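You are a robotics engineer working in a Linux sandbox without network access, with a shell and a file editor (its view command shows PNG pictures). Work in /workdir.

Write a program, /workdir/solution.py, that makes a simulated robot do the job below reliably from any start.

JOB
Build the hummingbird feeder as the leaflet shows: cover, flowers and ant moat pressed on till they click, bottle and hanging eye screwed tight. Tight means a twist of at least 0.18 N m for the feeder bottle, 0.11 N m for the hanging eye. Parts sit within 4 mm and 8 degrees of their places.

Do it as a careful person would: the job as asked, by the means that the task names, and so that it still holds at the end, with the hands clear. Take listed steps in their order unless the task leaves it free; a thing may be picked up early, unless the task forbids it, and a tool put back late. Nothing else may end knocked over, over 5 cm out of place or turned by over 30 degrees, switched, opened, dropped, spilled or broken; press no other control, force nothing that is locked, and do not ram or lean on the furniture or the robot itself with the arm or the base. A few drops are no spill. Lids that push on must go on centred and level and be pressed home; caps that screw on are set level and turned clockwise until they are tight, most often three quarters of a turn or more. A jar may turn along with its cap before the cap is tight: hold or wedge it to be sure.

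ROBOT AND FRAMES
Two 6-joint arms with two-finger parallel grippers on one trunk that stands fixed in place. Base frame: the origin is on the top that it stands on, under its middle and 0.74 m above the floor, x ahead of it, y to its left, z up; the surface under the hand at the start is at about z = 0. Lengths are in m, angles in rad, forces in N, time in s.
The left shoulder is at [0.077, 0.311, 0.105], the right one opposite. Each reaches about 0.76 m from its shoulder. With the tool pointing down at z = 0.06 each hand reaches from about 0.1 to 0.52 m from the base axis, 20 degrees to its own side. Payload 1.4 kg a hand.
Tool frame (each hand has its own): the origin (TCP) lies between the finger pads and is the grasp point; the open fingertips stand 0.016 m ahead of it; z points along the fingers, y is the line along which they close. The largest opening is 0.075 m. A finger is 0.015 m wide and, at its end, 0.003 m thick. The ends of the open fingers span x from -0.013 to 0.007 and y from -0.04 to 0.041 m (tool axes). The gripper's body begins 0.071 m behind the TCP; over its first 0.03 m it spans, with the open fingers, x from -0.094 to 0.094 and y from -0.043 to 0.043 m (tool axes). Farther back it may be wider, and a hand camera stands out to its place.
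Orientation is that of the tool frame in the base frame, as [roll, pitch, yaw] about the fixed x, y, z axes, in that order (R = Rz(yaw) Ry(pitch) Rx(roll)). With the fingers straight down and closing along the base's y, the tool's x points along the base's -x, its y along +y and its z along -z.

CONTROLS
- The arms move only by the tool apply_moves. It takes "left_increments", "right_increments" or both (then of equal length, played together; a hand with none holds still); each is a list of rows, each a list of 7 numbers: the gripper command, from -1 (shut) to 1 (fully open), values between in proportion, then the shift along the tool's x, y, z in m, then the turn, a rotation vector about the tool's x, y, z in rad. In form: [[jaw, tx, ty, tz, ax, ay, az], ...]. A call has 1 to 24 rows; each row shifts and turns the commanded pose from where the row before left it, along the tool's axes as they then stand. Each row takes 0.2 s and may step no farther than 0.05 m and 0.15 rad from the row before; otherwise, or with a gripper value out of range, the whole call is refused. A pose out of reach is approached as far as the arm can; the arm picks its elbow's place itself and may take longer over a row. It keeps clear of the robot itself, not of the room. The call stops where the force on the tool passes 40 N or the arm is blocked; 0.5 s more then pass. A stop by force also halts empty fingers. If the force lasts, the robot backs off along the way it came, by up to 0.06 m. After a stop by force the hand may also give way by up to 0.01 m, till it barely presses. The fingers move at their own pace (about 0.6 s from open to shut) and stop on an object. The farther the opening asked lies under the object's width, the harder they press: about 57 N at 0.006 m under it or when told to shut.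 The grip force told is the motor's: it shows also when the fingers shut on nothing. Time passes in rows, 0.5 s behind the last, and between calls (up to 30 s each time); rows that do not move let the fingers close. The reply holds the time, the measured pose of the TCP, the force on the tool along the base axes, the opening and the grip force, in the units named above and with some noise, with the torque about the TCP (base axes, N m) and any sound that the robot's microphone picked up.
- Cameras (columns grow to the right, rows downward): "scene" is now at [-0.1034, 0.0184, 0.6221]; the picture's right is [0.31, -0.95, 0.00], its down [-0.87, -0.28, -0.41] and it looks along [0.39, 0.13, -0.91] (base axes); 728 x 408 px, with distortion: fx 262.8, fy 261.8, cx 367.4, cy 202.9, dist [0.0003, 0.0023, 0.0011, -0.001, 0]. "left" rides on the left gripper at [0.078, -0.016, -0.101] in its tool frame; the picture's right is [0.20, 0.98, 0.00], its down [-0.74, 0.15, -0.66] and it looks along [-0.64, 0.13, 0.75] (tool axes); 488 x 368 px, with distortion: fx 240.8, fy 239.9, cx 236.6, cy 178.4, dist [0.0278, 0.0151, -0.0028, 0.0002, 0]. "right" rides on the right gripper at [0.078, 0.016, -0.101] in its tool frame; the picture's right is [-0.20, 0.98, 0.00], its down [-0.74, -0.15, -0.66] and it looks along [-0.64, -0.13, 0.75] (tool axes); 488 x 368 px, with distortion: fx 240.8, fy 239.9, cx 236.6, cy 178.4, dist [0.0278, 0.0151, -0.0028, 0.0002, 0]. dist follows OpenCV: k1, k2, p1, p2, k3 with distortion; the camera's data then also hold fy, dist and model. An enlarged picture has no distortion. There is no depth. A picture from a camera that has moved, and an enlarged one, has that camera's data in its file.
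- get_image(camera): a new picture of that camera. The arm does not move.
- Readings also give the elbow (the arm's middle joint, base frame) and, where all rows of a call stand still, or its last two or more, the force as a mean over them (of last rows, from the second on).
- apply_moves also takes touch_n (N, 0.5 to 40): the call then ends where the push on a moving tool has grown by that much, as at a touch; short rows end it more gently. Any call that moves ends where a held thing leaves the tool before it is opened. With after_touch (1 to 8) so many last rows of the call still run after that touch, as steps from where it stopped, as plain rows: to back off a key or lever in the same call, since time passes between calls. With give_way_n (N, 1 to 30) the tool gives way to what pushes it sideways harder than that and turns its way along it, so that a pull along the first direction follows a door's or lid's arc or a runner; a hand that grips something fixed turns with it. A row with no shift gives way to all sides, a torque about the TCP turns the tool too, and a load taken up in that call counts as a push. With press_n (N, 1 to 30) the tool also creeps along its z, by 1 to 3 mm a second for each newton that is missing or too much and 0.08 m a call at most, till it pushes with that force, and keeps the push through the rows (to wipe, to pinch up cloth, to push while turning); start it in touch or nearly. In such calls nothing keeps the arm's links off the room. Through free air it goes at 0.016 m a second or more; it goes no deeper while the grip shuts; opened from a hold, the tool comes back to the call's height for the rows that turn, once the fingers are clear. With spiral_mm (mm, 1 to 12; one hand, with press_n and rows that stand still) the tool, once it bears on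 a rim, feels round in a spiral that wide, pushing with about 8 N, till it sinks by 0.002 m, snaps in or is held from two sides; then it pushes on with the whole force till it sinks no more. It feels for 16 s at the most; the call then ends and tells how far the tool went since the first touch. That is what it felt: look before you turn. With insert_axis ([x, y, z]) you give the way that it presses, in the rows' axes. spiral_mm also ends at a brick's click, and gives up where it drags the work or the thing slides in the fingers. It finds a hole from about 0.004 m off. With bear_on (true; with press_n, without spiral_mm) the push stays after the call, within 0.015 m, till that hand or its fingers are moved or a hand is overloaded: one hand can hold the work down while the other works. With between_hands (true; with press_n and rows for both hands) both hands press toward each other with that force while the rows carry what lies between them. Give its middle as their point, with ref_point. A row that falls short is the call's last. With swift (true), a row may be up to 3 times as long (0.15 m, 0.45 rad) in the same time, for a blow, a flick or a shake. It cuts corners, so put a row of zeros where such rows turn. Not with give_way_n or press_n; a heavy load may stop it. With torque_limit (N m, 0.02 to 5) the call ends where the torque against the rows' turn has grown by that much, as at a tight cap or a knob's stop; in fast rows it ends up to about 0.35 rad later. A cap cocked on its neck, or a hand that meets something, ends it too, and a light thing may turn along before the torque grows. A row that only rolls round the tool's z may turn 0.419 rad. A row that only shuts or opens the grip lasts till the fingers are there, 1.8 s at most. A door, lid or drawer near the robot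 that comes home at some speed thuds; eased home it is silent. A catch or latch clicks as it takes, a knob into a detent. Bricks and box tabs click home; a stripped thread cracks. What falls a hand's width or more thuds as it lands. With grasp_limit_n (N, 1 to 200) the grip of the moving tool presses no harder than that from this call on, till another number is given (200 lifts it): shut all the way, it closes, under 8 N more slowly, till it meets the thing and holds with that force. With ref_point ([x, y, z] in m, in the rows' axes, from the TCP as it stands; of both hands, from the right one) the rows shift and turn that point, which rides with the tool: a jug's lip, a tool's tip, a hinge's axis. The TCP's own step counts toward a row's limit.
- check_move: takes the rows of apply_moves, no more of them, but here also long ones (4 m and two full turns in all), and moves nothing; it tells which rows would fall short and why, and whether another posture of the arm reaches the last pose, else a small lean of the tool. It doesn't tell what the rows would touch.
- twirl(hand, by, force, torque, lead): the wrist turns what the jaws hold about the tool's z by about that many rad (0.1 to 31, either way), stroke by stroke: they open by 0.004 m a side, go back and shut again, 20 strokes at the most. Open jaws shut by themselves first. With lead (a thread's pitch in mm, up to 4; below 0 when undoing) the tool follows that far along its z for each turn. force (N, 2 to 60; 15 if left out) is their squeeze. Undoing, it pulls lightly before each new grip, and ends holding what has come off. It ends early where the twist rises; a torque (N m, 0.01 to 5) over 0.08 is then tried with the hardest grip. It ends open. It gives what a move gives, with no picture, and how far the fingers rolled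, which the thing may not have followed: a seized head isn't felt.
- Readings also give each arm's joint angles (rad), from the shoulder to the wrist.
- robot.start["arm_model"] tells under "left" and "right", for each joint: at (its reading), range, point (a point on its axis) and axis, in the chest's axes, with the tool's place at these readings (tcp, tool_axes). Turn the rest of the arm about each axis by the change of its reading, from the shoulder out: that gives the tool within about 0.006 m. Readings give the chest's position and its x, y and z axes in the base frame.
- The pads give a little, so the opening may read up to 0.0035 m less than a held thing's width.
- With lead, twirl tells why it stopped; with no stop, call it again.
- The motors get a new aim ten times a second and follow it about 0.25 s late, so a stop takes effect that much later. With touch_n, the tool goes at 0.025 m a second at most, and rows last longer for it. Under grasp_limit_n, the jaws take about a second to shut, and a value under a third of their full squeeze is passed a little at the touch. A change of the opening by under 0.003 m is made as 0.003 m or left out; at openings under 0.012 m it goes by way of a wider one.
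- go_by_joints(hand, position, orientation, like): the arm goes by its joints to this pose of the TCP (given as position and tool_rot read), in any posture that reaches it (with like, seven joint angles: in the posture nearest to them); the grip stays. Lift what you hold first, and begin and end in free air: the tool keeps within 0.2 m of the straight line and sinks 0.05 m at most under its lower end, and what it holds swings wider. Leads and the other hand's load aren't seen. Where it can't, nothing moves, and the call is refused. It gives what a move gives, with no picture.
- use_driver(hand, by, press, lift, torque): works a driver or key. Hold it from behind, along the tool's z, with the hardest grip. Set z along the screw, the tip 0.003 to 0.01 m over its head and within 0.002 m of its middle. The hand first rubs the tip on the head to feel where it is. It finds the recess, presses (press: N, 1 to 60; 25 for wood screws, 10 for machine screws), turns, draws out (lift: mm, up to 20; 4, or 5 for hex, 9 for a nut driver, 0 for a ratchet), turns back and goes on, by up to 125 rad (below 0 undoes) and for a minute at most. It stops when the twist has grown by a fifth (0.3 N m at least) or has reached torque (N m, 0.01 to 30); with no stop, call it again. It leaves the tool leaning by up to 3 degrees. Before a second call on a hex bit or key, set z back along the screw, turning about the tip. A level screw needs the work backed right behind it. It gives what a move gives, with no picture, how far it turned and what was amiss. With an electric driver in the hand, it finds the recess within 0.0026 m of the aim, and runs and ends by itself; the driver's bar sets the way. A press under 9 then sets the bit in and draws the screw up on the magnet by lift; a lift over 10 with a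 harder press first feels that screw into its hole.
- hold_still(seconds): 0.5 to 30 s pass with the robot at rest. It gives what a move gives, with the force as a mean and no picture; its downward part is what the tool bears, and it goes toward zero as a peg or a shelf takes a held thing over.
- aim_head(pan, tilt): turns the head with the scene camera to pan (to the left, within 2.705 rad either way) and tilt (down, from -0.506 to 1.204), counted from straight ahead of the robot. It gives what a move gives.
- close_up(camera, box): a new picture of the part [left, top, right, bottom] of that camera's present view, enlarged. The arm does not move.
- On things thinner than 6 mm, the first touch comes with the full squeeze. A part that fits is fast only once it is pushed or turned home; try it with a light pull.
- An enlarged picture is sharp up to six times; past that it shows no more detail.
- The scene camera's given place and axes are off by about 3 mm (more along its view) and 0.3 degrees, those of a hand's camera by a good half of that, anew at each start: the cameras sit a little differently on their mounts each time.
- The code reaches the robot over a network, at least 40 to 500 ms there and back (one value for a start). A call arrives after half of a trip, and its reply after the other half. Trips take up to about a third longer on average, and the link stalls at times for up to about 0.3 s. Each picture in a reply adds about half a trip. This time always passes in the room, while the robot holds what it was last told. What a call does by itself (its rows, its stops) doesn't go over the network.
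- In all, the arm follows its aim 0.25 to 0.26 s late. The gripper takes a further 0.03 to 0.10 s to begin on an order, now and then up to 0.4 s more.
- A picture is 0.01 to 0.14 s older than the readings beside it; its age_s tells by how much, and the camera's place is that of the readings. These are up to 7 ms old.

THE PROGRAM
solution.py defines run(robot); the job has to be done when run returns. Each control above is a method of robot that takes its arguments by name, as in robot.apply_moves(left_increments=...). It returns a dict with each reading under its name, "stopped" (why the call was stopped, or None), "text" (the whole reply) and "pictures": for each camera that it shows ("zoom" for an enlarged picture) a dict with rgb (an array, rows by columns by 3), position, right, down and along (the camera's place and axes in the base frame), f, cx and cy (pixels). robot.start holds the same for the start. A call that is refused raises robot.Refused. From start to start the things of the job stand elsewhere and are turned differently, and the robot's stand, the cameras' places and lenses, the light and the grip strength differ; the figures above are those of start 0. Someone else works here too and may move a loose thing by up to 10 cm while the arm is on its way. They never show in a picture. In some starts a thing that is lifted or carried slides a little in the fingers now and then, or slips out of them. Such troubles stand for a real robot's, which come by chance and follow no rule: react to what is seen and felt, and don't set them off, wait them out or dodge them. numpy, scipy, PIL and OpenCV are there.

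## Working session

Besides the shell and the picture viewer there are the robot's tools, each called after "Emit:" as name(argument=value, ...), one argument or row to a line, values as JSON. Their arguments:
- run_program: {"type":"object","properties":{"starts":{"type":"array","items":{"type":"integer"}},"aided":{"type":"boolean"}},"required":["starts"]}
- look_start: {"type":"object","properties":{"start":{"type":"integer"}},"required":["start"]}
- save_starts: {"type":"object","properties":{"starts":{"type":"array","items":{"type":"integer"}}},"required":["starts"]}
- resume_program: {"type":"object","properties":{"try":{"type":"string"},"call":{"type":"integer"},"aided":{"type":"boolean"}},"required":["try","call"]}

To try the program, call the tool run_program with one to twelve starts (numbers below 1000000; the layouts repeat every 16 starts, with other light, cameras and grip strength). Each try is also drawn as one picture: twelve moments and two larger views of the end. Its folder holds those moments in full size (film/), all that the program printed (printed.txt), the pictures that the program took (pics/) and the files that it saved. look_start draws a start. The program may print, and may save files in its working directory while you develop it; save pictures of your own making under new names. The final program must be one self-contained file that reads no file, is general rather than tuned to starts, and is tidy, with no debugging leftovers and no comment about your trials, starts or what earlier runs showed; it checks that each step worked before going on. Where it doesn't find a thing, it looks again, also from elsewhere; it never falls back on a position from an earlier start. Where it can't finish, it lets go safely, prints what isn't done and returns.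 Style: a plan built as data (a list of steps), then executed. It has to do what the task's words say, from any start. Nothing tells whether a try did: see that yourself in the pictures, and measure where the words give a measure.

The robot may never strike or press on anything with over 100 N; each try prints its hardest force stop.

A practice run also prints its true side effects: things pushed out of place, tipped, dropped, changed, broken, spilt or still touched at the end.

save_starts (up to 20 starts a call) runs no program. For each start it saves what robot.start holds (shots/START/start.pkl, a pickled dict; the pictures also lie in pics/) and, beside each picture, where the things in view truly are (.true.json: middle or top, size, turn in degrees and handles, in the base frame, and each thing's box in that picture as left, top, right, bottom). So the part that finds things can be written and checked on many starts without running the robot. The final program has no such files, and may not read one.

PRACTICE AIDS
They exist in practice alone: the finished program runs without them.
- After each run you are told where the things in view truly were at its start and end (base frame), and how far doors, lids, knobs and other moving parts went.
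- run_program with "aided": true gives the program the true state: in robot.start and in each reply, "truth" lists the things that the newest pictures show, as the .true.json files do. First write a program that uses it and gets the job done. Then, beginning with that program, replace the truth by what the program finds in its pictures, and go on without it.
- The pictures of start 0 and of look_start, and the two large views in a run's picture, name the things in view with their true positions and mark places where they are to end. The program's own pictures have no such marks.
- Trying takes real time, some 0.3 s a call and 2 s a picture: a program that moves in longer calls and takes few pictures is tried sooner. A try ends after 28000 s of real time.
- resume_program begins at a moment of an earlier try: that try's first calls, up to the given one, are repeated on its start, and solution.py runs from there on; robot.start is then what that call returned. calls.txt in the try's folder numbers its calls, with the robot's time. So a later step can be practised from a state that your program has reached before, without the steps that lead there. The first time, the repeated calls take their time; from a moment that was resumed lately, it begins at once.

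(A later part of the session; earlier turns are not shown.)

```bash
cd /workdir; cat src/a_geometry.py src/b_parts.py
```

```text
"""Builds the hummingbird feeder as its leaflet shows.

PLAN, at the end of this file, lists the steps, and run() carries them out in order.

The arms' readings are too coarse for the fits, so the hands are guided by sight: models of the
parts are fitted to the edges in enlarged pictures, and one Kalman filter keeps track of the parts
and of the errors of arms and cameras. A snap joint counts as closed once its click is heard, a
thread once the twist has risen, and a part as fitted once it is seen in its place with the hand
off it. After a failure the hands get clear, whatever is missing is searched for, and the step is
tried again.
"""

import itertools
from contextlib import suppress
from dataclasses import dataclass, field
from functools import lru_cache

import cv2
import numpy as np
from scipy.optimize import least_squares
from scipy.spatial import ConvexHull
from scipy.spatial.transform import Rotation

MM = 0.001
DEG = np.pi / 180
UP = np.array([0.0, 0.0, 1.0])


# --------------------------------------------------------------------------------------
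# Rigid motions
# --------------------------------------------------------------------------------------

def rot(vector):
    return cv2.Rodrigues(np.asarray(vector, float))[0]


def rotvec(matrix):
    return Rotation.from_matrix(matrix[:3, :3]).as_rotvec()


def pose(place=(0, 0, 0), turn=None):
    T = np.eye(4)
    T[:3, 3] = place
    if turn is not None:
        T[:3, :3] = turn[:3, :3] if np.ndim(turn) == 2 else rot(turn)
    return T


def spin(angle):
    return pose(turn=[0, 0, angle])


def inv(T):
    return pose(-T[:3, :3].T @ T[:3, 3], T[:3, :3].T)


def apply(T, points):
    return np.asarray(points, float) @ T[:3, :3].T + T[:3, 3]


def nudge(T, step):
    """T shifted by step[:3] and turned about its own origin by step[3:], in its parent's axes."""
    return pose(T[:3, 3] + step[:3], rot(step[3:]) @ T[:3, :3])


def gap(A, B):
    """The step for which nudge(A, step) is B."""
    return np.r_[B[:3, 3] - A[:3, 3], rotvec(B[:3, :3] @ A[:3, :3].T)]


def raised(T, height):
    return pose(UP * height) @ T


def skew(v):
    return np.array([[0, -v[2], v[1]], [v[2], 0, -v[0]], [-v[1], v[0], 0.0]])


def norm(v):
    return np.linalg.norm(v, axis=-1)


def unit(v):
    v = np.asarray(v, float)
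    return v / np.maximum(norm(v), 1e-12)[..., None]


def wrap(angle, period=2 * np.pi):
    return (angle + period / 2) % period - period / 2


def heading(T):
    return np.arctan2(T[1, 0] - T[0, 1], T[0, 0] + T[1, 1])


def lean(T):
    return np.arccos(np.clip(T[2, 2], -1, 1))


def around(count, phase=0.0):
    a = phase + 2 * np.pi * np.arange(count) / count
    return np.c_[np.cos(a), np.sin(a), np.zeros(count)]


def grid(reach, step):
    ticks = np.arange(-round(reach / step), round(reach / step) + 1) * step
    return np.array(list(itertools.product(ticks, ticks, [0.0])))


def line_to(A, B, step):
    """Poses along the straight way from A to B, at most a step (m) apart."""
    whole = gap(A, B)
    count = int(max(norm(whole[:3]), 0.2 * norm(whole[3:])) / step) + 1
    return np.array([nudge(A, whole * (k + 1) / count) for k in range(count)])


# --------------------------------------------------------------------------------------
# Shapes: the edges that a thing shows, and the solids that hide edges behind them
# --------------------------------------------------------------------------------------

class Shape:
    """Built in millimetres, used in metres. An edge sample is a point, its tangent, the normals
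    of the two faces that meet there, the radius of its rounding, whether it is a crease and
    whether it has the shape's colour."""

    def __init__(self, colour=None, spacing=1.0):
        self.colour = colour
        self.spacing = spacing
        self.edges = np.zeros((0, 15))
        self.lathes = []
        self.triangles = np.zeros((0, 3, 3))

    def _add(self, frame, points, tangent, first, second, rounding, crease):
        R = frame[:3, :3]
        columns = [apply(frame, points) * MM]
        columns += [np.broadcast_to(v, points.shape) @ R.T for v in (tangent, first, second)]
        columns += [np.full((len(points), 1), float(v)) for v in (rounding * MM, crease, bool(self.colour))]
        self.edges = np.vstack([self.edges, np.hstack(columns)])
        low, high = self.edges[:, :3].min(0), self.edges[:, :3].max(0)
        self.centre = (low + high) / 2
        self.plain = self.edges[:, 14].all()
        self.radius = (norm(self.edges[:, :3] - self.centre) + self.edges[:, 12]).max()

    def line(self, a, b, first, second, rounding=0.0, crease=True, frame=np.eye(4)):
        a, b = np.asarray(a, float), np.asarray(b, float)
        count = int(norm(b - a) / self.spacing + 0.713)
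        if count:
            along = (np.arange(count)[:, None] + 0.5) / count
            self._add(frame, a + along * (b - a), unit(b - a), first, second, rounding, crease)
        return self

    def circle(self, radius, z, first=(0, 1), second=(0, 1), crease=True, frame=np.eye(4)):
        out = around(int(2 * np.pi * radius / self.spacing) + 6)
        self._add(frame, out * radius + UP * z, np.cross(UP, out), out * first[0] + UP * first[1],
                  out * second[0] + UP * second[1], 0, crease)
        return self

    def lathe(self, profile, opaque=True, frame=np.eye(4)):
        """A solid of revolution; the (radius, z) profile runs anticlockwise."""
        corners = np.array(profile, float)
        ends = np.roll(corners, -1, 0)
        normals = unit((ends - corners)[:, ::-1] * [1, -1])
        out, before, after = around(120), around(120, -np.pi / 120), around(120, np.pi / 120)
        for i, (a, b, n) in enumerate(zip(corners, ends, normals)):
            if a[0] > 0:
                self.circle(*a, normals[i - 1], n, normals[i - 1] @ n < 0.85, frame)
            count = int(abs(b[1] - a[1]) / self.spacing + 0.213)
            for k in range(count if a[0] + b[0] > 0 else 0):
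                r, z = a + (b - a) * (k + 0.5) / count
                self._add(frame, out * r + UP * z, UP * n[0] - out * n[1],
                          before * n[0] + UP * n[1], after * n[0] + UP * n[1], 0, False)
        if opaque:
            self.lathes.append((np.linalg.inv(pose(frame[:3, 3] * MM, frame)), corners * MM, ends * MM))
        return self

    def loft(self, rings, rounding=0.0, frame=np.eye(4), opaque=True, creased=True):
        """A solid through anticlockwise rings of corners, lowest first, grown by its rounding."""
        rings = np.array(rings, float)
        creased = creased and not rounding
        for k, (low, high) in enumerate(zip(rings, rings[1:])):
            normals = unit(np.cross(np.roll(low, -1, 0) - low, high - low))
            for i, n in enumerate(normals):
                j = (i + 1) % len(low)
                if k == 0:
                    self.line(low[i], low[j], n, -UP, rounding, creased, frame)
                if k == len(rings) - 2:
                    self.line(high[i], high[j], n, UP, rounding, creased, frame)
                crease = creased and normals[i - 1] @ n < 0.5
                self.line(low[i], high[i], normals[i - 1], n, rounding, crease, frame)
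            if opaque:
                self.hull(np.vstack([low, high]), frame)
        return self

    def prism(self, outline, bottom, top, rounding=0.0, frame=np.eye(4), opaque=True):
        return self.loft([[(x, y, z) for x, y in outline] for z in (bottom, top)], rounding, frame, opaque)

    def rod(self, a, b, radius, across):
        """A round bar; across is any direction square to it."""
        sides = around(4)[:, :2] @ [across, unit(np.cross(np.subtract(b, a), across))]
        for i in range(4):
            self.line(a, b, sides[i - 1], sides[i], radius, False)
        corners = around(8)[:, :2] @ sides[:2] * radius * 0.97
        return self.hull(np.vstack([corners + a, corners + b])) if radius > 1 else self

    def box(self, x, y, z, rounding=0.0, frame=np.eye(4)):
        (x0, x1), (y0, y1), (z0, z1) = [(min(v) + rounding, max(v) - rounding) for v in (x, y, z)]
        self.prism([(x0, y0), (x1, y0), (x1, y1), (x0, y1)], z0, z1, rounding, frame, opaque=False)
        return self.block(*[(min(v) + 0.3 * rounding, max(v) - 0.3 * rounding) for v in (x, y, z)], frame)

    def block(self, x, y, z, frame=np.eye(4)):
        return self.hull(list(itertools.product(x, y, z)), frame)

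    def hull(self, points, frame=np.eye(4)):
        """A convex solid that hides things but has no edges of its own."""
        points = apply(frame, points) * MM
        self.triangles = np.vstack([self.triangles, points[ConvexHull(points).simplices]])
        return self

    def outline(self, eye, rows=None):
        """The edges that face an eye: their rows, points, tangents, outward directions and
        whether they lie on the silhouette. A face seen at a grazing angle mirrors its
        surroundings, so its edges are left out."""
        e = self.edges
        sight = unit(eye - e[:, :3])
        facing1, facing2 = (e[:, 6:9] * sight).sum(1), (e[:, 9:12] * sight).sum(1)
        limb = (facing1 > 0) != (facing2 > 0)
        if rows is None:
            mirrors = (np.maximum(facing1, facing2) < 0.22) & ((e[:, 6:9] * e[:, 9:12]).sum(1) < 0.5)
            rows = np.flatnonzero((limb | (e[:, 13] > 0) & (facing1 > 0)) & ~(mirrors & (e[:, 12] < 2 * MM)))
        e, limb = e[rows], limb[rows]
        out = unit(e[:, 6:9] + e[:, 9:12])
        side = unit(np.cross(e[:, 3:6], sight[rows]))
        side *= np.sign((side * out).sum(1))[:, None]
        out = np.where(limb[:, None], side, out)
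        return rows, e[:, :3] + out * e[:, 12:13], e[:, 3:6], out, limb

    def hides(self, eye, points):
        """Whether the solids lie between the eye and each point."""
        hidden = np.zeros(len(points), bool)
        ray = points - eye
        reach = np.clip(ray @ (self.centre - eye) / (ray * ray).sum(1), 0, 1)
        near = np.flatnonzero(norm(eye + ray * reach[:, None] - self.centre) < self.radius + 2 * MM)
        if not len(near):
            return hidden
        with np.errstate(divide="ignore", invalid="ignore"):
            for frame, a, b in self.lathes:
                hidden[near] |= self._meets_lathe(apply(frame, eye), ray[near] @ frame[:3, :3].T, a, b)
            if len(self.triangles):
                hidden[near] |= self._meets_triangles(eye, ray[near])
        return hidden

    @staticmethod
    def _meets_lathe(eye, ray, starts, ends):
        dd, de, ee = (ray[:, :2] ** 2).sum(1), ray[:, :2] @ eye[:2], eye[:2] @ eye[:2]
        met = np.zeros(len(ray), bool)
        for (r0, z0), (r1, z1) in zip(starts, ends):
            if abs(z1 - z0) < 1e-5:
                t = (z0 - eye[2]) / ray[:, 2]
                rr = ee + 2 * t * de + t * t * dd
                met |= (t > 0) & (t < 1) & ((rr - r0 * r0) * (rr - r1 * r1) < 0)
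            elif r0 + r1 > 0:
                slope = (r1 - r0) / (z1 - z0)
                u, v = r0 + slope * (eye[2] - z0), slope * ray[:, 2]
                a, b = dd - v * v, de - u * v
                root = np.sqrt(b * b - a * (ee - u * u))
                for t in ((-b - root) / a, (-b + root) / a):
                    z = eye[2] + t * ray[:, 2]
                    met |= (t > 0) & (t < 1) & ((z - z0) * (z - z1) < 0)
        return met

    def _meets_triangles(self, eye, ray):
        a = self.triangles[:, 0]
        e1, e2, s = self.triangles[:, 1] - a, self.triangles[:, 2] - a, eye - a
        n = np.cross(e1, e2)
        det = -ray @ n.T
        u, v, t = ray @ np.cross(e2, s).T / det, ray @ np.cross(s, e1).T / det, (s * n).sum(1) / det
        return ((u >= 0) & (v >= 0) & (u + v <= 1) & (t > 0) & (t < 1)).any(1)

from a_geometry import *  # BUILD


# --------------------------------------------------------------------------------------
# The feeder's parts and the gripper (millimetres; a part's origin is the middle of its lower mating end)
# --------------------------------------------------------------------------------------

FINGERTIP = 16 * MM
WIDEST = 75 * MM
DOWN = pose(turn=np.diag([-1.0, 1.0, -1.0]))
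FINGER_SECTIONS = [(-60, -66, 7.6, 3.5, 28), (-41.3, -53, 7.3, 2.2, 19.2),  # z, x from, to, y from, to
                   (-12.1, -29, 6.6, 0.4, 7.4), (16, -5.95, 5.95, 0, 2.6)]


@lru_cache(maxsize=16)
def gripper_shape(opening):
    shape = Shape()
    for side in (1, -1):
        rings = []
        for z, x0, x1, inner, outer in FINGER_SECTIONS:
            y0, y1 = sorted(side * (opening / MM / 2 + y) for y in (inner, outer))
            rings.append([(x0, y0, z), (x1, y0, z), (x1, y1, z), (x0, y1, z)])
        shape.loft(rings, creased=False)
    shape.box((-95, 10), (-60, 60), (-110, -63))
    shape.edges = shape.edges[shape.edges[:, 2] > -38 * MM]
    return shape


def dish_shape():
    shape = Shape("red", 1.2).lathe([(0, 0.9), (58, 0.9), (58, 28), (55.8, 28), (55, 27.2), (55, 4),
                                     (8.95, 4), (8.95, 16), (6.95, 18), (0, 18)])
    half = np.array([(55, -12.4), (69.8, -12.4), (69.8, -3.4), (66.2, -3.4), (66.2, -7.4), (59.2, -7.4)])
    for frame in (spin(k * np.pi / 2) for k in range(4)):
        shape.box((55, 78), (-12.35, 12.35), (0, 11.75), frame=frame)
        shape.prism(np.vstack([half, half[::-1] * [1, -1]]), 11.75, 24.85, frame=frame, opaque=False)
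        for side in (np.array([1, 1]), np.array([-1, -1])):
            shape.block((55, 69.8), side * (7.4, 12.4), (0, 24.85), frame)
            shape.block((66.2, 69.8), side * (3.4, 12.4), (0, 24.85), frame)
            shape.block((57, 79), side * (12, 28), (-1, 8), frame)
    return shape


def valve_shape():
    return Shape(None, 0.8).lathe([(9.35, 0), (27, 0), (27, 3.9), (14, 3.9), (14, 18), (10.1, 18), (9.35, 17.2)])


def perch_shape():
    shape = Shape("green", 0.7).box((29.1, 35.9), (-22, 22), (0, 9.8), 1.7)
    return shape.box((0, 31.5), (-2.7, 2.7), (0, 9.7), 0.1).box((-2.9, 2.9), (-6.95, 6.95), (0, 9.8), 0.6)


def cover_shape():
    shape = Shape("red").lathe([(8.7, 6), (51, 6), (51, 0), (54.5, 0), (54.5, 6), (66.5, 6), (66.5, 10), (21, 10),
                                (21, 28.05), (16.25, 28.05), (15.2, 26.7), (15.2, 10.7), (8.7, 10.7)])
    for port in around(4, np.pi / 4) * 42:
        shape.circle(5.1, 10, frame=pose(port))
    return shape


def flower_shape():
    petals = around(48)[:, :2] * (13.6 + 1.76 * around(8)[np.arange(48) % 8, :1])
    shape = Shape("yellow", 0.7).lathe([(0, 0), (4.5, 0), (4.95, 0.5), (4.95, 7.35), (8, 7.35), (8, 16.45), (0, 16.45)])
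    shape.prism(petals, 16.45, 18.5, opaque=False)
    for k in range(0, 24, 8):
        shape.hull([(*petals[k + i], z) for i in (-4, -2, 0, 2, 4, 20, 22, 24, 26, 28) for z in (16.45, 18.5)])
    return shape


def ring_shape(squash=np.eye(4)):
    return Shape("black", 0.6).lathe([(9, 0), (14.5, 0), (14.5, 4), (9, 4)], frame=squash)


def bottle_shape():
    shape = Shape().lathe([(0, 0), (14.7, 0), (14.2, 21.7), (27.65, 36.7), (27.95, 42), (27.95, 87.5), (25.8, 92.4),
                           (13.25, 98.4), (5.75, 98.4), (5.75, 108.5), (4.75, 109.2), (0, 109.2)])
    shape.edges[norm(shape.edges[:, :2]) > 17 * MM, 13] = 0
    shape.colour = "red"
    for z, side in itertools.product((49, 65, 81), (1, -1)):
        shape.circle(28.1, z + 0.75 * side, (1, 0.02 * side), (-1, 0.02 * side), crease=False)
    return shape


def moat_shape():
    return Shape("green", 0.8).lathe([(6.3, 0), (12.95, 0), (12.95, 12), (22.9, 12), (22.9, 15), (25, 15), (25, 32),
                                      (22.2, 32), (22.2, 15), (9, 15), (9, 33), (5, 33), (4.25, 32.2), (4.25, 20),
                                      (0, 20), (0, 12), (6.3, 12)])


def eye_shape():
    shape = Shape("gold", 0.7).lathe([(0, 0), (3.1, 0), (4, 0.9), (4, 10), (8, 10), (8, 14.05), (0, 14.05)])
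    loop = around(12)[:, [0, 2, 1]] * 13.07 + UP * 27.95
    for a, b in zip(loop, np.roll(loop, -1, 0)):
        shape.rod(a, b, 2.8, np.array([0.0, 1.0, 0.0]))
    return shape


NO_WAY = 1e3  # the cost of what cannot be done
BOARD_TOP = 14 * MM
BOARD = Shape(spacing=20).box((-60, 60), (-60, 60), (0, BOARD_TOP / MM - 0.3))
LEAFLET = Shape(spacing=8).box((-210, 210), (0, 305), (-1, 0), frame=pose(turn=[60 * DEG, 0, 0]))


@dataclass
class Grip:
    """A way to hold a part: the middle of the contact, the width there, how far the fingertips
    reach past it, the lowest that they may go, the hand's headings in the part's frame, and
    how ill it suits the fitting of the part."""
    middle: tuple
    width: float
    depth: float
    lowest: float
    headings: tuple = (0.0,)
    handicap: float = 0.0

    def hand(self, turn, slant):
        """The hand's pose in the part's frame; a slant points the fingers away from the camera."""
        depth = self.depth if abs(slant) < 2 else 2
        dip = self.middle[2] - depth * np.cos(slant) - 6 * abs(np.sin(slant))
        middle = (np.array(self.middle) + UP * max(0.0, self.lowest - dip)) * MM
        return pose(middle) @ spin(turn) @ DOWN @ pose(turn=[0, -slant, 0]) @ pose(UP * (depth * MM - FINGERTIP))


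@dataclass
class Kind:
    """folds: its rotational symmetry (0 for round). rest: its height where it is laid out.
    bulk: upright cylinders (x, y, radius, top) that enclose it. entry: how far it sinks from
    first meeting its seat. pitch: that of its thread. soft: it goes oval in a grip. leans: the
    angles (degrees) at which it may come to rest after a fall."""
    name: str
    count: int
    shape: Shape
    folds: int
    rest: float
    bulk: list
    grips: list = field(default_factory=list)
    entry: float = 0.0
    pitch: float = 0.0
    soft: bool = False
    leans: tuple = ()

    @property
    def keyed(self):
        """Whether it matters how it is turned in its seat."""
        return bool(self.folds and not self.pitch)

    @property
    def sunk(self):
        """Whether it is laid out standing in a hole of the board."""
        return bool(self.entry) and 0 < self.rest * MM < BOARD_TOP

    def turns(self, at_seat=False):
        """The turns about its axis that make no difference."""
        count = self.folds if self.keyed or self.folds and not at_seat else 24
        return np.arange(count) * 2 * np.pi / count

    def stances(self, step, fallen):
        """The ways in which it may be turned where it rests, a step (rad) apart."""
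        period = 2 * np.pi / self.folds if self.folds else step
        stances = []
        for angle in (0, *self.leans) if fallen else (0,):
            tipped = pose(turn=[angle * DEG, 0, 0])
            rolls = np.arange(4) * period / 4 if angle % 180 and self.keyed else [0.0]
            headings = np.arange(0, (2 * np.pi if angle % 180 else period) - 1e-6, step)
            stances += [spin(turn) @ tipped @ spin(roll) for turn in headings for roll in rolls]
        return stances


KINDS = {kind.name: kind for kind in [
    Kind("dish", 1, dish_shape(), 4, 6, [(0, 0, 58, 28)] + [(x, y, 16, 25) for x, y, _ in around(4) * 58]),
    Kind("cover", 1, cover_shape(), 4, 0, [(0, 0, 66.5, 10), (0, 0, 21, 28)],
         [Grip((0, 0, 21), 41, 8, 12.5, tuple(np.arange(6) * np.pi / 12))], entry=6, leans=(15,)),
    Kind("moat", 1, moat_shape(), 0, 0, [(0, 0, 25, 33)],
         [Grip((0, 0, 24), 50, 9, 12)], entry=11.5, leans=(25, 51, 90, 155, 180)),
    Kind("valve", 1, valve_shape(), 0, 0, [(0, 0, 27, 4), (0, 0, 14, 18)],
         [Grip((0, 0, 13), 28, 7, 6)], entry=14, leans=(25,)),
    Kind("bottle", 1, bottle_shape(), 0, 4, [(0, 0, 28.5, 98), (0, 0, 6, 109)],
         [Grip((0, 0, 68), 55.5, 12, 45)], entry=15, pitch=3, leans=(90,)),
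    Kind("perch", 4, perch_shape(), 1, 0, [(0, 0, 8, 10), (17, 0, 8, 10), (32, -12, 10, 10), (32, 12, 10, 10)],
         [Grip((32.5, 13, 5), 6.8, 4, 1, (np.pi / 2,)), Grip((32.5, -13, 5), 6.8, 4, 1, (-np.pi / 2,)),
          Grip((18, 0, 5), 5.4, 4, 1, (np.pi,), NO_WAY), Grip((14, 0, 5), 5.4, 4, 1, (0.0,), NO_WAY)],
         entry=13, leans=(25,)),
    Kind("flower", 4, flower_shape(), 6, 6, [(0, 0, 15, 19)],
         [Grip((0, 0, 17.5), 28, 6, 10.5), Grip((0, 0, 17.5), 29.5, 6, 10.5, (np.pi / 6,), 4),
          Grip((0, 0, 9.5), 16, 2, 0, (0.0, np.pi / 6), NO_WAY)], entry=7.4, leans=(58, 180)),
    Kind("ring", 1, ring_shape(), 0, 21, [(0, 0, 14.5, 4)],
         [Grip((0, 0, 3), 29, 2, 2)], entry=17.5, soft=True, leans=(25, 50)),
    Kind("eye", 1, eye_shape(), 2, 4, [(0, 0, 16.5, 45)],
         [Grip((0, 0, 32), 5.7, 10, 15), Grip((0, 0, 28), 31.5, 5.5, 15, (np.pi / 2,), NO_WAY),
          Grip((0, 0, 28), 31.5, 2, 15, (np.pi / 2,), 5)], entry=10, pitch=1.25, leans=(95,)),
]}
```

```bash
cd /workdir; cat src/c_vision.py src/d_belief.py
```

```text
from a_geometry import *  # BUILD


# --------------------------------------------------------------------------------------
# Pictures, and fitting shapes to their edges
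# --------------------------------------------------------------------------------------

# A measure of each colour from logarithmic tones, and the values at which it begins and is full
COLOURS = {
    "red": (lambda r, g, b: r - g - 0.8 * np.maximum(g - b, 0), 0.10, 0.35),
    "green": (lambda r, g, b: np.minimum(g - r, 2 * (g - b)), 0.08, 0.28),
    "yellow": (lambda r, g, b: np.minimum(g, r) - b - 0.2 * np.abs(r - g), 0.46, 0.76),
    "gold": (lambda r, g, b: 0.3 * r + 0.7 * g - b - np.maximum(np.abs(r - g - 0.25) - 0.2, 0) * 3, 0.45, 0.80),
    "black": (lambda r, g, b: -np.maximum(r, g) - np.maximum(np.abs(r - b - 0.1) - 0.2, 0) * 3, -5.15, -4.65),
}


@dataclass
class Fit:
    """A thing's pose in a camera's frame, and how well the picture bears it out."""
    pose: np.ndarray
    information: np.ndarray
    pull: np.ndarray
    support: float
    count: int

    @property
    def worth(self):
        return self.support * self.count ** 0.1


@dataclass
class Edges:
    """The edge samples in view, in the shape's frame. An outer one borders on the background."""
    rows: np.ndarray
    points: np.ndarray
    tangents: np.ndarray
    out: np.ndarray
    outer: np.ndarray


class Picture:
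    """An enlarged picture, which has no distortion."""

    def __init__(self, data):
        self.rgb = np.ascontiguousarray(data["rgb"], np.uint8)
        self.image = cv2.GaussianBlur(self.rgb.astype(np.float32), (0, 0), 0.7)
        self.height, self.width = self.rgb.shape[:2]
        self.f = float(data["f"])
        self.middle = np.array([data["cx"], data["cy"]], float) - 0.5
        self.tone = np.log(self.image + 20)
        burnt_out = (self.image[..., :2] > (240, 190)).all(2).astype(np.float32)
        self.glare = np.minimum(1, 4 * cv2.blur(burnt_out, (31, 31)))
        self._maps = {}

    def colour(self, name):
        """For each pixel, how far (0 to 1) it has the named colour."""
        if name not in self._maps:
            r, g, b = self.tone.transpose(2, 0, 1)
            measure, low, high = COLOURS[name]
            self._maps[name] = np.clip((measure(r, g, b) - low) / (high - low), 0, 1).astype(np.float32)
        return self._maps[name]

    def project(self, points):
        return points[..., :2] / points[..., 2:] * self.f + self.middle

    def contains(self, pixels, margin=3):
        return ((pixels > margin) & (pixels < [self.width - 1 - margin, self.height - 1 - margin])).all(-1)

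    @staticmethod
    def sample(image, pixels):
        return cv2.remap(image, np.asarray(pixels, np.float32), None, cv2.INTER_LINEAR,
                         borderMode=cv2.BORDER_REPLICATE)

    def visible_edges(self, shape, T, blockers, apart=2.5):
        """T is the shape's pose in the camera's frame; blockers are other shapes with such poses."""
        eye = inv(T)[:3, 3]
        found = shape.outline(eye)
        points = apply(T, found[1])
        pixels = self.project(points)
        keep = np.flatnonzero((points[:, 2] > 0.02) & self.contains(pixels))
        cells = np.floor(pixels[keep] / apart) @ [1, 4096]
        keep = keep[np.unique(cells, return_index=True)[1]]
        lifted = found[1] + found[3] * 0.15 * MM
        for other, at in [(shape, T), *blockers]:
            if len(keep):
                back = inv(at)
                keep = keep[~other.hides(back[:3, 3], apply(back @ T, lifted[keep]))]
        rows, points, tangents, out, limb = [v[keep] for v in found]
        if shape.plain:
            limb[limb] = ~shape.hides(eye, eye + 3 * (lifted[keep][limb] - eye))
        return Edges(rows, points, tangents, out, limb)

    def trace(self, T, edges):
        """Pixels and outward normals of edge samples, and how each moves along its normal with T."""
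        p = apply(T, edges.points)
        plane = np.cross(p, edges.tangents @ T[:3, :3].T)
        plane *= np.where((plane * (edges.out @ T[:3, :3].T)).sum(1) < 0, -1, 1)[:, None]
        plane /= np.maximum(norm(plane[:, :2]), 1e-9)[:, None]
        shift = plane * self.f / p[:, 2:]
        return self.project(p), plane[:, :2], np.hstack([shift, np.cross(p - T[:3, 3], shift)])

    def tint(self, shape, edges, spots, step):
        """How well the colours a step inside and outside of spots suit each edge sample. In the
        glare of direct sunlight, colours tell little."""
        if not shape.colour:
            return 1.0
        inside, outside = [self.sample(self.colour(shape.colour), spots + step[:, None] * k) for k in (-1, 1)]
        beyond = np.where(edges.outer[:, None], 1 - 0.8 * outside, 0.1 + 0.9 * outside)
        suits = np.maximum((0.1 + 0.9 * inside) * beyond, 0.7 * self.sample(self.glare, spots))
        return np.where(shape.edges[edges.rows, 14:] > 0, suits, 1.0)

    def crossings(self, shape, edges, pixels, normals, reach, keep=4):
        """Offsets, strengths and tints of the clearest edges along each sample's normal."""
        steps = np.arange(-reach - 2, reach + 3)
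        line = pixels[:, None] + normals[:, None] * steps[:, None]
        across = normals[:, None, ::-1] * [1, -1]
        lanes = [self.sample(self.image, line + across * k) for k in (-1.5, 0, 1.5)]
        profile = sum(lanes) / 3
        slope = norm(profile[:, 2:] - profile[:, :-2]) / 2
        left, mid, right = slope[:, :-2], slope[:, 1:-1], slope[:, 2:]
        floor = max(1.0, 2.2 * np.percentile(slope, 15))
        strength = np.where((mid > left) & (mid >= right) & (mid > floor), mid, 0)
        strength /= strength + 1.5 * floor + 0.04 * profile[:, 2:-2].max(2)
        strength *= mid ** 2 / (mid ** 2 + 0.6 * norm(lanes[2] - lanes[0])[:, 2:-2] ** 2 + 1e-6)
        ringing = mid < 0.22 * cv2.dilate(mid, np.ones((1, 9), np.uint8))
        strength[ringing] *= 0.25
        tint = np.ones_like(strength)
        if shape.colour != "gold":  # polished brass takes on the colours around it
            tint *= self.tint(shape, edges, line[:, 2:-2], 2 * normals)
        offsets = steps[2:-2] + (right - left) / np.maximum(4 * mid - 2 * left - 2 * right, 1e-9)
        best = np.argsort(-strength * tint, 1)[:, :keep]
        return [np.take_along_axis(v, best, 1) for v in (np.where(strength > 0, offsets, 1e3), strength, tint)]

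    def edge_tensor(self, blur):
        """The direction of the picture's edges at each pixel, fading where they are faint."""
        blur = 1.4 ** round(np.log(max(blur, 1.0)) / np.log(1.4))
        if blur not in self._maps:
            tone = cv2.GaussianBlur(self.tone, (0, 0), 0.6 * blur)
            gx, gy = [cv2.Sobel(tone, cv2.CV_32F, *d, scale=blur / 8) for d in ((1, 0), (0, 1))]
            tensor = np.dstack([(gx * gx).sum(2), (gx * gy).sum(2), (gy * gy).sum(2)])
            self._maps[blur] = tensor / (tensor[..., 0] + tensor[..., 2] + 0.06 ** 2)[..., None]
        return self._maps[blur]

    def scores(self, shape, T, moves, step, blockers=()):
        """How well a shape lies on the picture's edges after each of some moves, a step (m) apart."""
        scale = self.f / max(apply(T, shape.centre)[2], 0.03)
        edges = self.visible_edges(shape, T, blockers, max(2.5, shape.radius * scale / 14))
        if len(edges.rows) < 10 or not len(moves):
            return np.zeros(len(moves))
        normals = self.trace(T, edges)[1]
        nx, ny = normals.T
        spots = self.project((apply(T, edges.points)[:, None] + moves).astype(np.float32))
        seen = np.einsum("smk,sk->sm", self.sample(self.edge_tensor(step * scale), spots),
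                         np.c_[nx * nx - ny * ny, 4 * nx * ny, ny * ny - nx * nx].astype(np.float32))
        tint = self.tint(shape, edges, spots, (1 + 0.8 * step * scale) * normals)
        return (seen.clip(-0.6) * self.contains(spots, 0) * tint).mean(0)

    def seek(self, shape, T, spread, blockers, reach):
        """The best pose within reach (m) across the view, moved as its spread makes most likely."""
        centre = apply(T, shape.centre)
        step = max(centre[2] / self.f, reach / 14)
        moves = grid(reach, step)
        score = self.scores(shape, T, moves, step, blockers) * (1 - 0.1 * (norm(moves) / reach) ** 2)
        across = np.c_[np.eye(2), -centre[:2] / centre[2]] @ np.c_[np.eye(3), -skew(centre - T[:3, 3])]
        return nudge(T, spread @ across.T @ np.linalg.solve(across @ spread @ across.T, moves[score.argmax(), :2]))

    def fit(self, shape, expected, spread, blockers=(), reach=0.0, start=None):
        """Fit a shape's pose in the camera's frame. spread is the covariance of the expected pose;
        the shape is first sought within reach (m) across the view."""
        T = expected if start is None else start
        stiffness = np.linalg.inv(spread)
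        nothing = Fit(T, np.zeros((6, 6)), np.zeros(6), 0.0, 0)
        if apply(T, shape.centre)[2] < 0.03:
            return nothing
        if reach:
            T = self.seek(shape, T, spread, blockers, reach)
        for scale in (5.0, 3.5, 2.2, 1.4, 1.0, 0.8):
            if scale in (5.0, 2.2, 1.0):
                edges = self.visible_edges(shape, T, blockers)
                if len(edges.rows) < 12:
                    return nothing
            pixels, normals, J = self.trace(T, edges)
            offsets, strength, tint = self.crossings(shape, edges, pixels, normals, int(2 * scale + 5))
            trust = min(1.0, 60 / len(J)) / (0.5 * scale) ** 2
            step, back = np.zeros(6), gap(T, expected)
            for _ in range(5):
                likely = strength * tint * np.exp(-0.5 * ((offsets - (J @ step)[:, None]) / scale) ** 2)
                share = likely / (likely.sum(1, keepdims=True) + 0.2)
                information = (J.T * share.sum(1)) @ J * trust
                pull = J.T @ (share * offsets).sum(1) * trust
                step = np.linalg.solve(information + stiffness, pull + stiffness @ back)
            T = nudge(T, step)
        met = np.abs(offsets - (J @ step)[:, None]) < 1.2
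        borne_out = np.minimum(1, (met * strength * (1.5 + 2.5 * tint)).max(1))
        support = np.average(borne_out, weights=0.6 + edges.outer)
        return Fit(T, information, pull - information @ step, support, len(J))
from b_parts import *  # BUILD
from c_vision import *  # BUILD


# --------------------------------------------------------------------------------------
# What is believed: one Kalman filter over the errors of arms and cameras and the parts' poses
# --------------------------------------------------------------------------------------

def deviations(across, up, tilt, turn):
    """Standard deviations of a pose, given in millimetres and degrees."""
    return np.array([across * MM, across * MM, up * MM, tilt * DEG, tilt * DEG, turn * DEG])


def twists(origin, axes):
    """Maps a small shift and turn about origin, in the given axes, to a twist about the base's origin."""
    return np.block([[axes, skew(origin) @ axes], [np.zeros((3, 3)), axes]])


class Belief:
    def __init__(self):
        self.mean = np.zeros(0)
        self.covariance = np.zeros((0, 0))

    def add(self, spread):
        slot = slice(len(self.mean), len(self.mean) + len(spread))
        self.mean = np.pad(self.mean, (0, len(spread)))
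        self.covariance = np.pad(self.covariance, (0, len(spread)))
        self.fade(slot, 0.0, spread)
        return slot

    def fade(self, slot, kept, spread):
        """Let some quantities drift back toward zero with the given spread; kept 0 forgets them."""
        self.mean[slot] *= kept
        self.covariance[slot] *= kept
        self.covariance[:, slot] *= kept
        self.covariance[slot, slot] += np.diag(np.square(spread)) * (1 - kept ** 2)

    def state(self):
        return self.mean.copy(), self.covariance.copy()

    def restore(self, state):
        self.mean, self.covariance = (v.copy() for v in state)


class Frame:
    """An uncertain pose that rides on a parent frame, or on the base if the parent is None."""

    def __init__(self, belief, parent, nominal, spread):
        self.belief, self.parent, self.nominal = belief, parent, nominal
        self.slot = belief.add(spread)

    @property
    def local(self):
        return nudge(self.nominal, self.belief.mean[self.slot])

    @property
    def carrier(self):
        return self.parent.pose if self.parent else np.eye(4)

    @property
    def pose(self):
        return self.carrier @ self.local

    def motion(self):
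        """The frame's twist for a change in each believed quantity."""
        M = self.parent.motion() if self.parent else np.zeros((6, len(self.belief.mean)))
        M[:, self.slot] += twists(self.pose[:3, 3], self.carrier[:3, :3])
        return M

    def seen_from(self, other):
        """Its pose in another frame, and how that changes with each believed quantity."""
        mine = self.pose
        base, moved = (other.pose, other.motion()) if other else (np.eye(4), 0)
        return inv(base) @ mine, np.linalg.solve(twists(mine[:3, 3], base[:3, :3]), self.motion() - moved)

    def spread_from(self, other):
        H = self.seen_from(other)[1]
        return H @ self.belief.covariance @ H.T

    def place(self, parent, local, spread):
        self.parent, self.nominal = parent, local
        self.belief.fade(self.slot, 0.0, spread)

    def loosen(self, spread):
        self.belief.covariance[self.slot, self.slot] += np.diag(np.square(spread))

    def attach(self, parent):
        """Ride on another frame from now on."""
        self.nominal, H = self.seen_from(parent)
        self.parent = parent
        self.belief.mean[self.slot] = 0
        self.belief.covariance[self.slot] = H @ self.belief.covariance
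        self.belief.covariance[:, self.slot] = self.belief.covariance @ H.T

    def observe(self, camera, fit, noise):
        """Take in a fit of this frame's pose in a camera; returns how surprising it was."""
        belief, before = self.belief, self.belief.mean
        for _ in range(3):
            T, H = self.seen_from(camera)
            shared = belief.covariance @ H.T
            spread = H @ shared + noise
            blend = np.linalg.inv(np.eye(6) + fit.information @ spread)
            force = blend @ (fit.information @ (gap(T, fit.pose) + H @ (belief.mean - before)) + fit.pull)
            belief.mean = before + shared @ force
        left = belief.covariance - shared @ blend @ fit.information @ shared.T
        belief.covariance = (left + left.T) / 2
        return force @ spread @ force


class Thing(Frame):
    """A part. It is loose while it rides on the base, and else held or in its seat. It is fastened
    once it has been pressed or screwed home, and fitted once that has been checked."""

    def __init__(self, belief, kind):
        super().__init__(belief, None, np.eye(4), np.ones(6))
        self.name = kind.name
        self.squashed = None
        self.home = None
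        self.found = self.fastened = self.fitted = False

    @property
    def kind(self):
        return KINDS[self.name]

    @property
    def shape(self):
        return self.squashed or self.kind.shape

    @property
    def centre(self):
        return apply(self.pose, self.kind.shape.centre)

    def bottom(self, T):
        """The height of its lowest point at a pose."""
        edges = self.kind.shape.edges
        return (apply(T, edges[:, :3])[:, 2] - edges[:, 12]).min()

    def posts(self, T=None):
        """Thin upright cylinders that reach up to its edges."""
        edges = self.kind.shape.edges
        points = apply(self.pose if T is None else T, edges[:, :3]) + UP * edges[:, 12:13]
        points = points[np.argsort(-points[:, 2])]
        points = points[np.unique(np.round(points[:, :2] / 0.005) @ [1, 4096], return_index=True)[1]]
        return np.insert(points, 2, MM, axis=1)

    def bulk(self, T=None):
        """Upright cylinders (x, y, radius, top) around it, in the base frame."""
        T = self.pose if T is None else T
        if lean(T) > 10 * DEG:
            return self.posts(T)
        bulk = np.array(self.kind.bulk) * MM
        tops = apply(T, bulk[:, [0, 1, 3]])
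        return np.c_[tops[:, :2], bulk[:, 2], tops[:, 2]]
```

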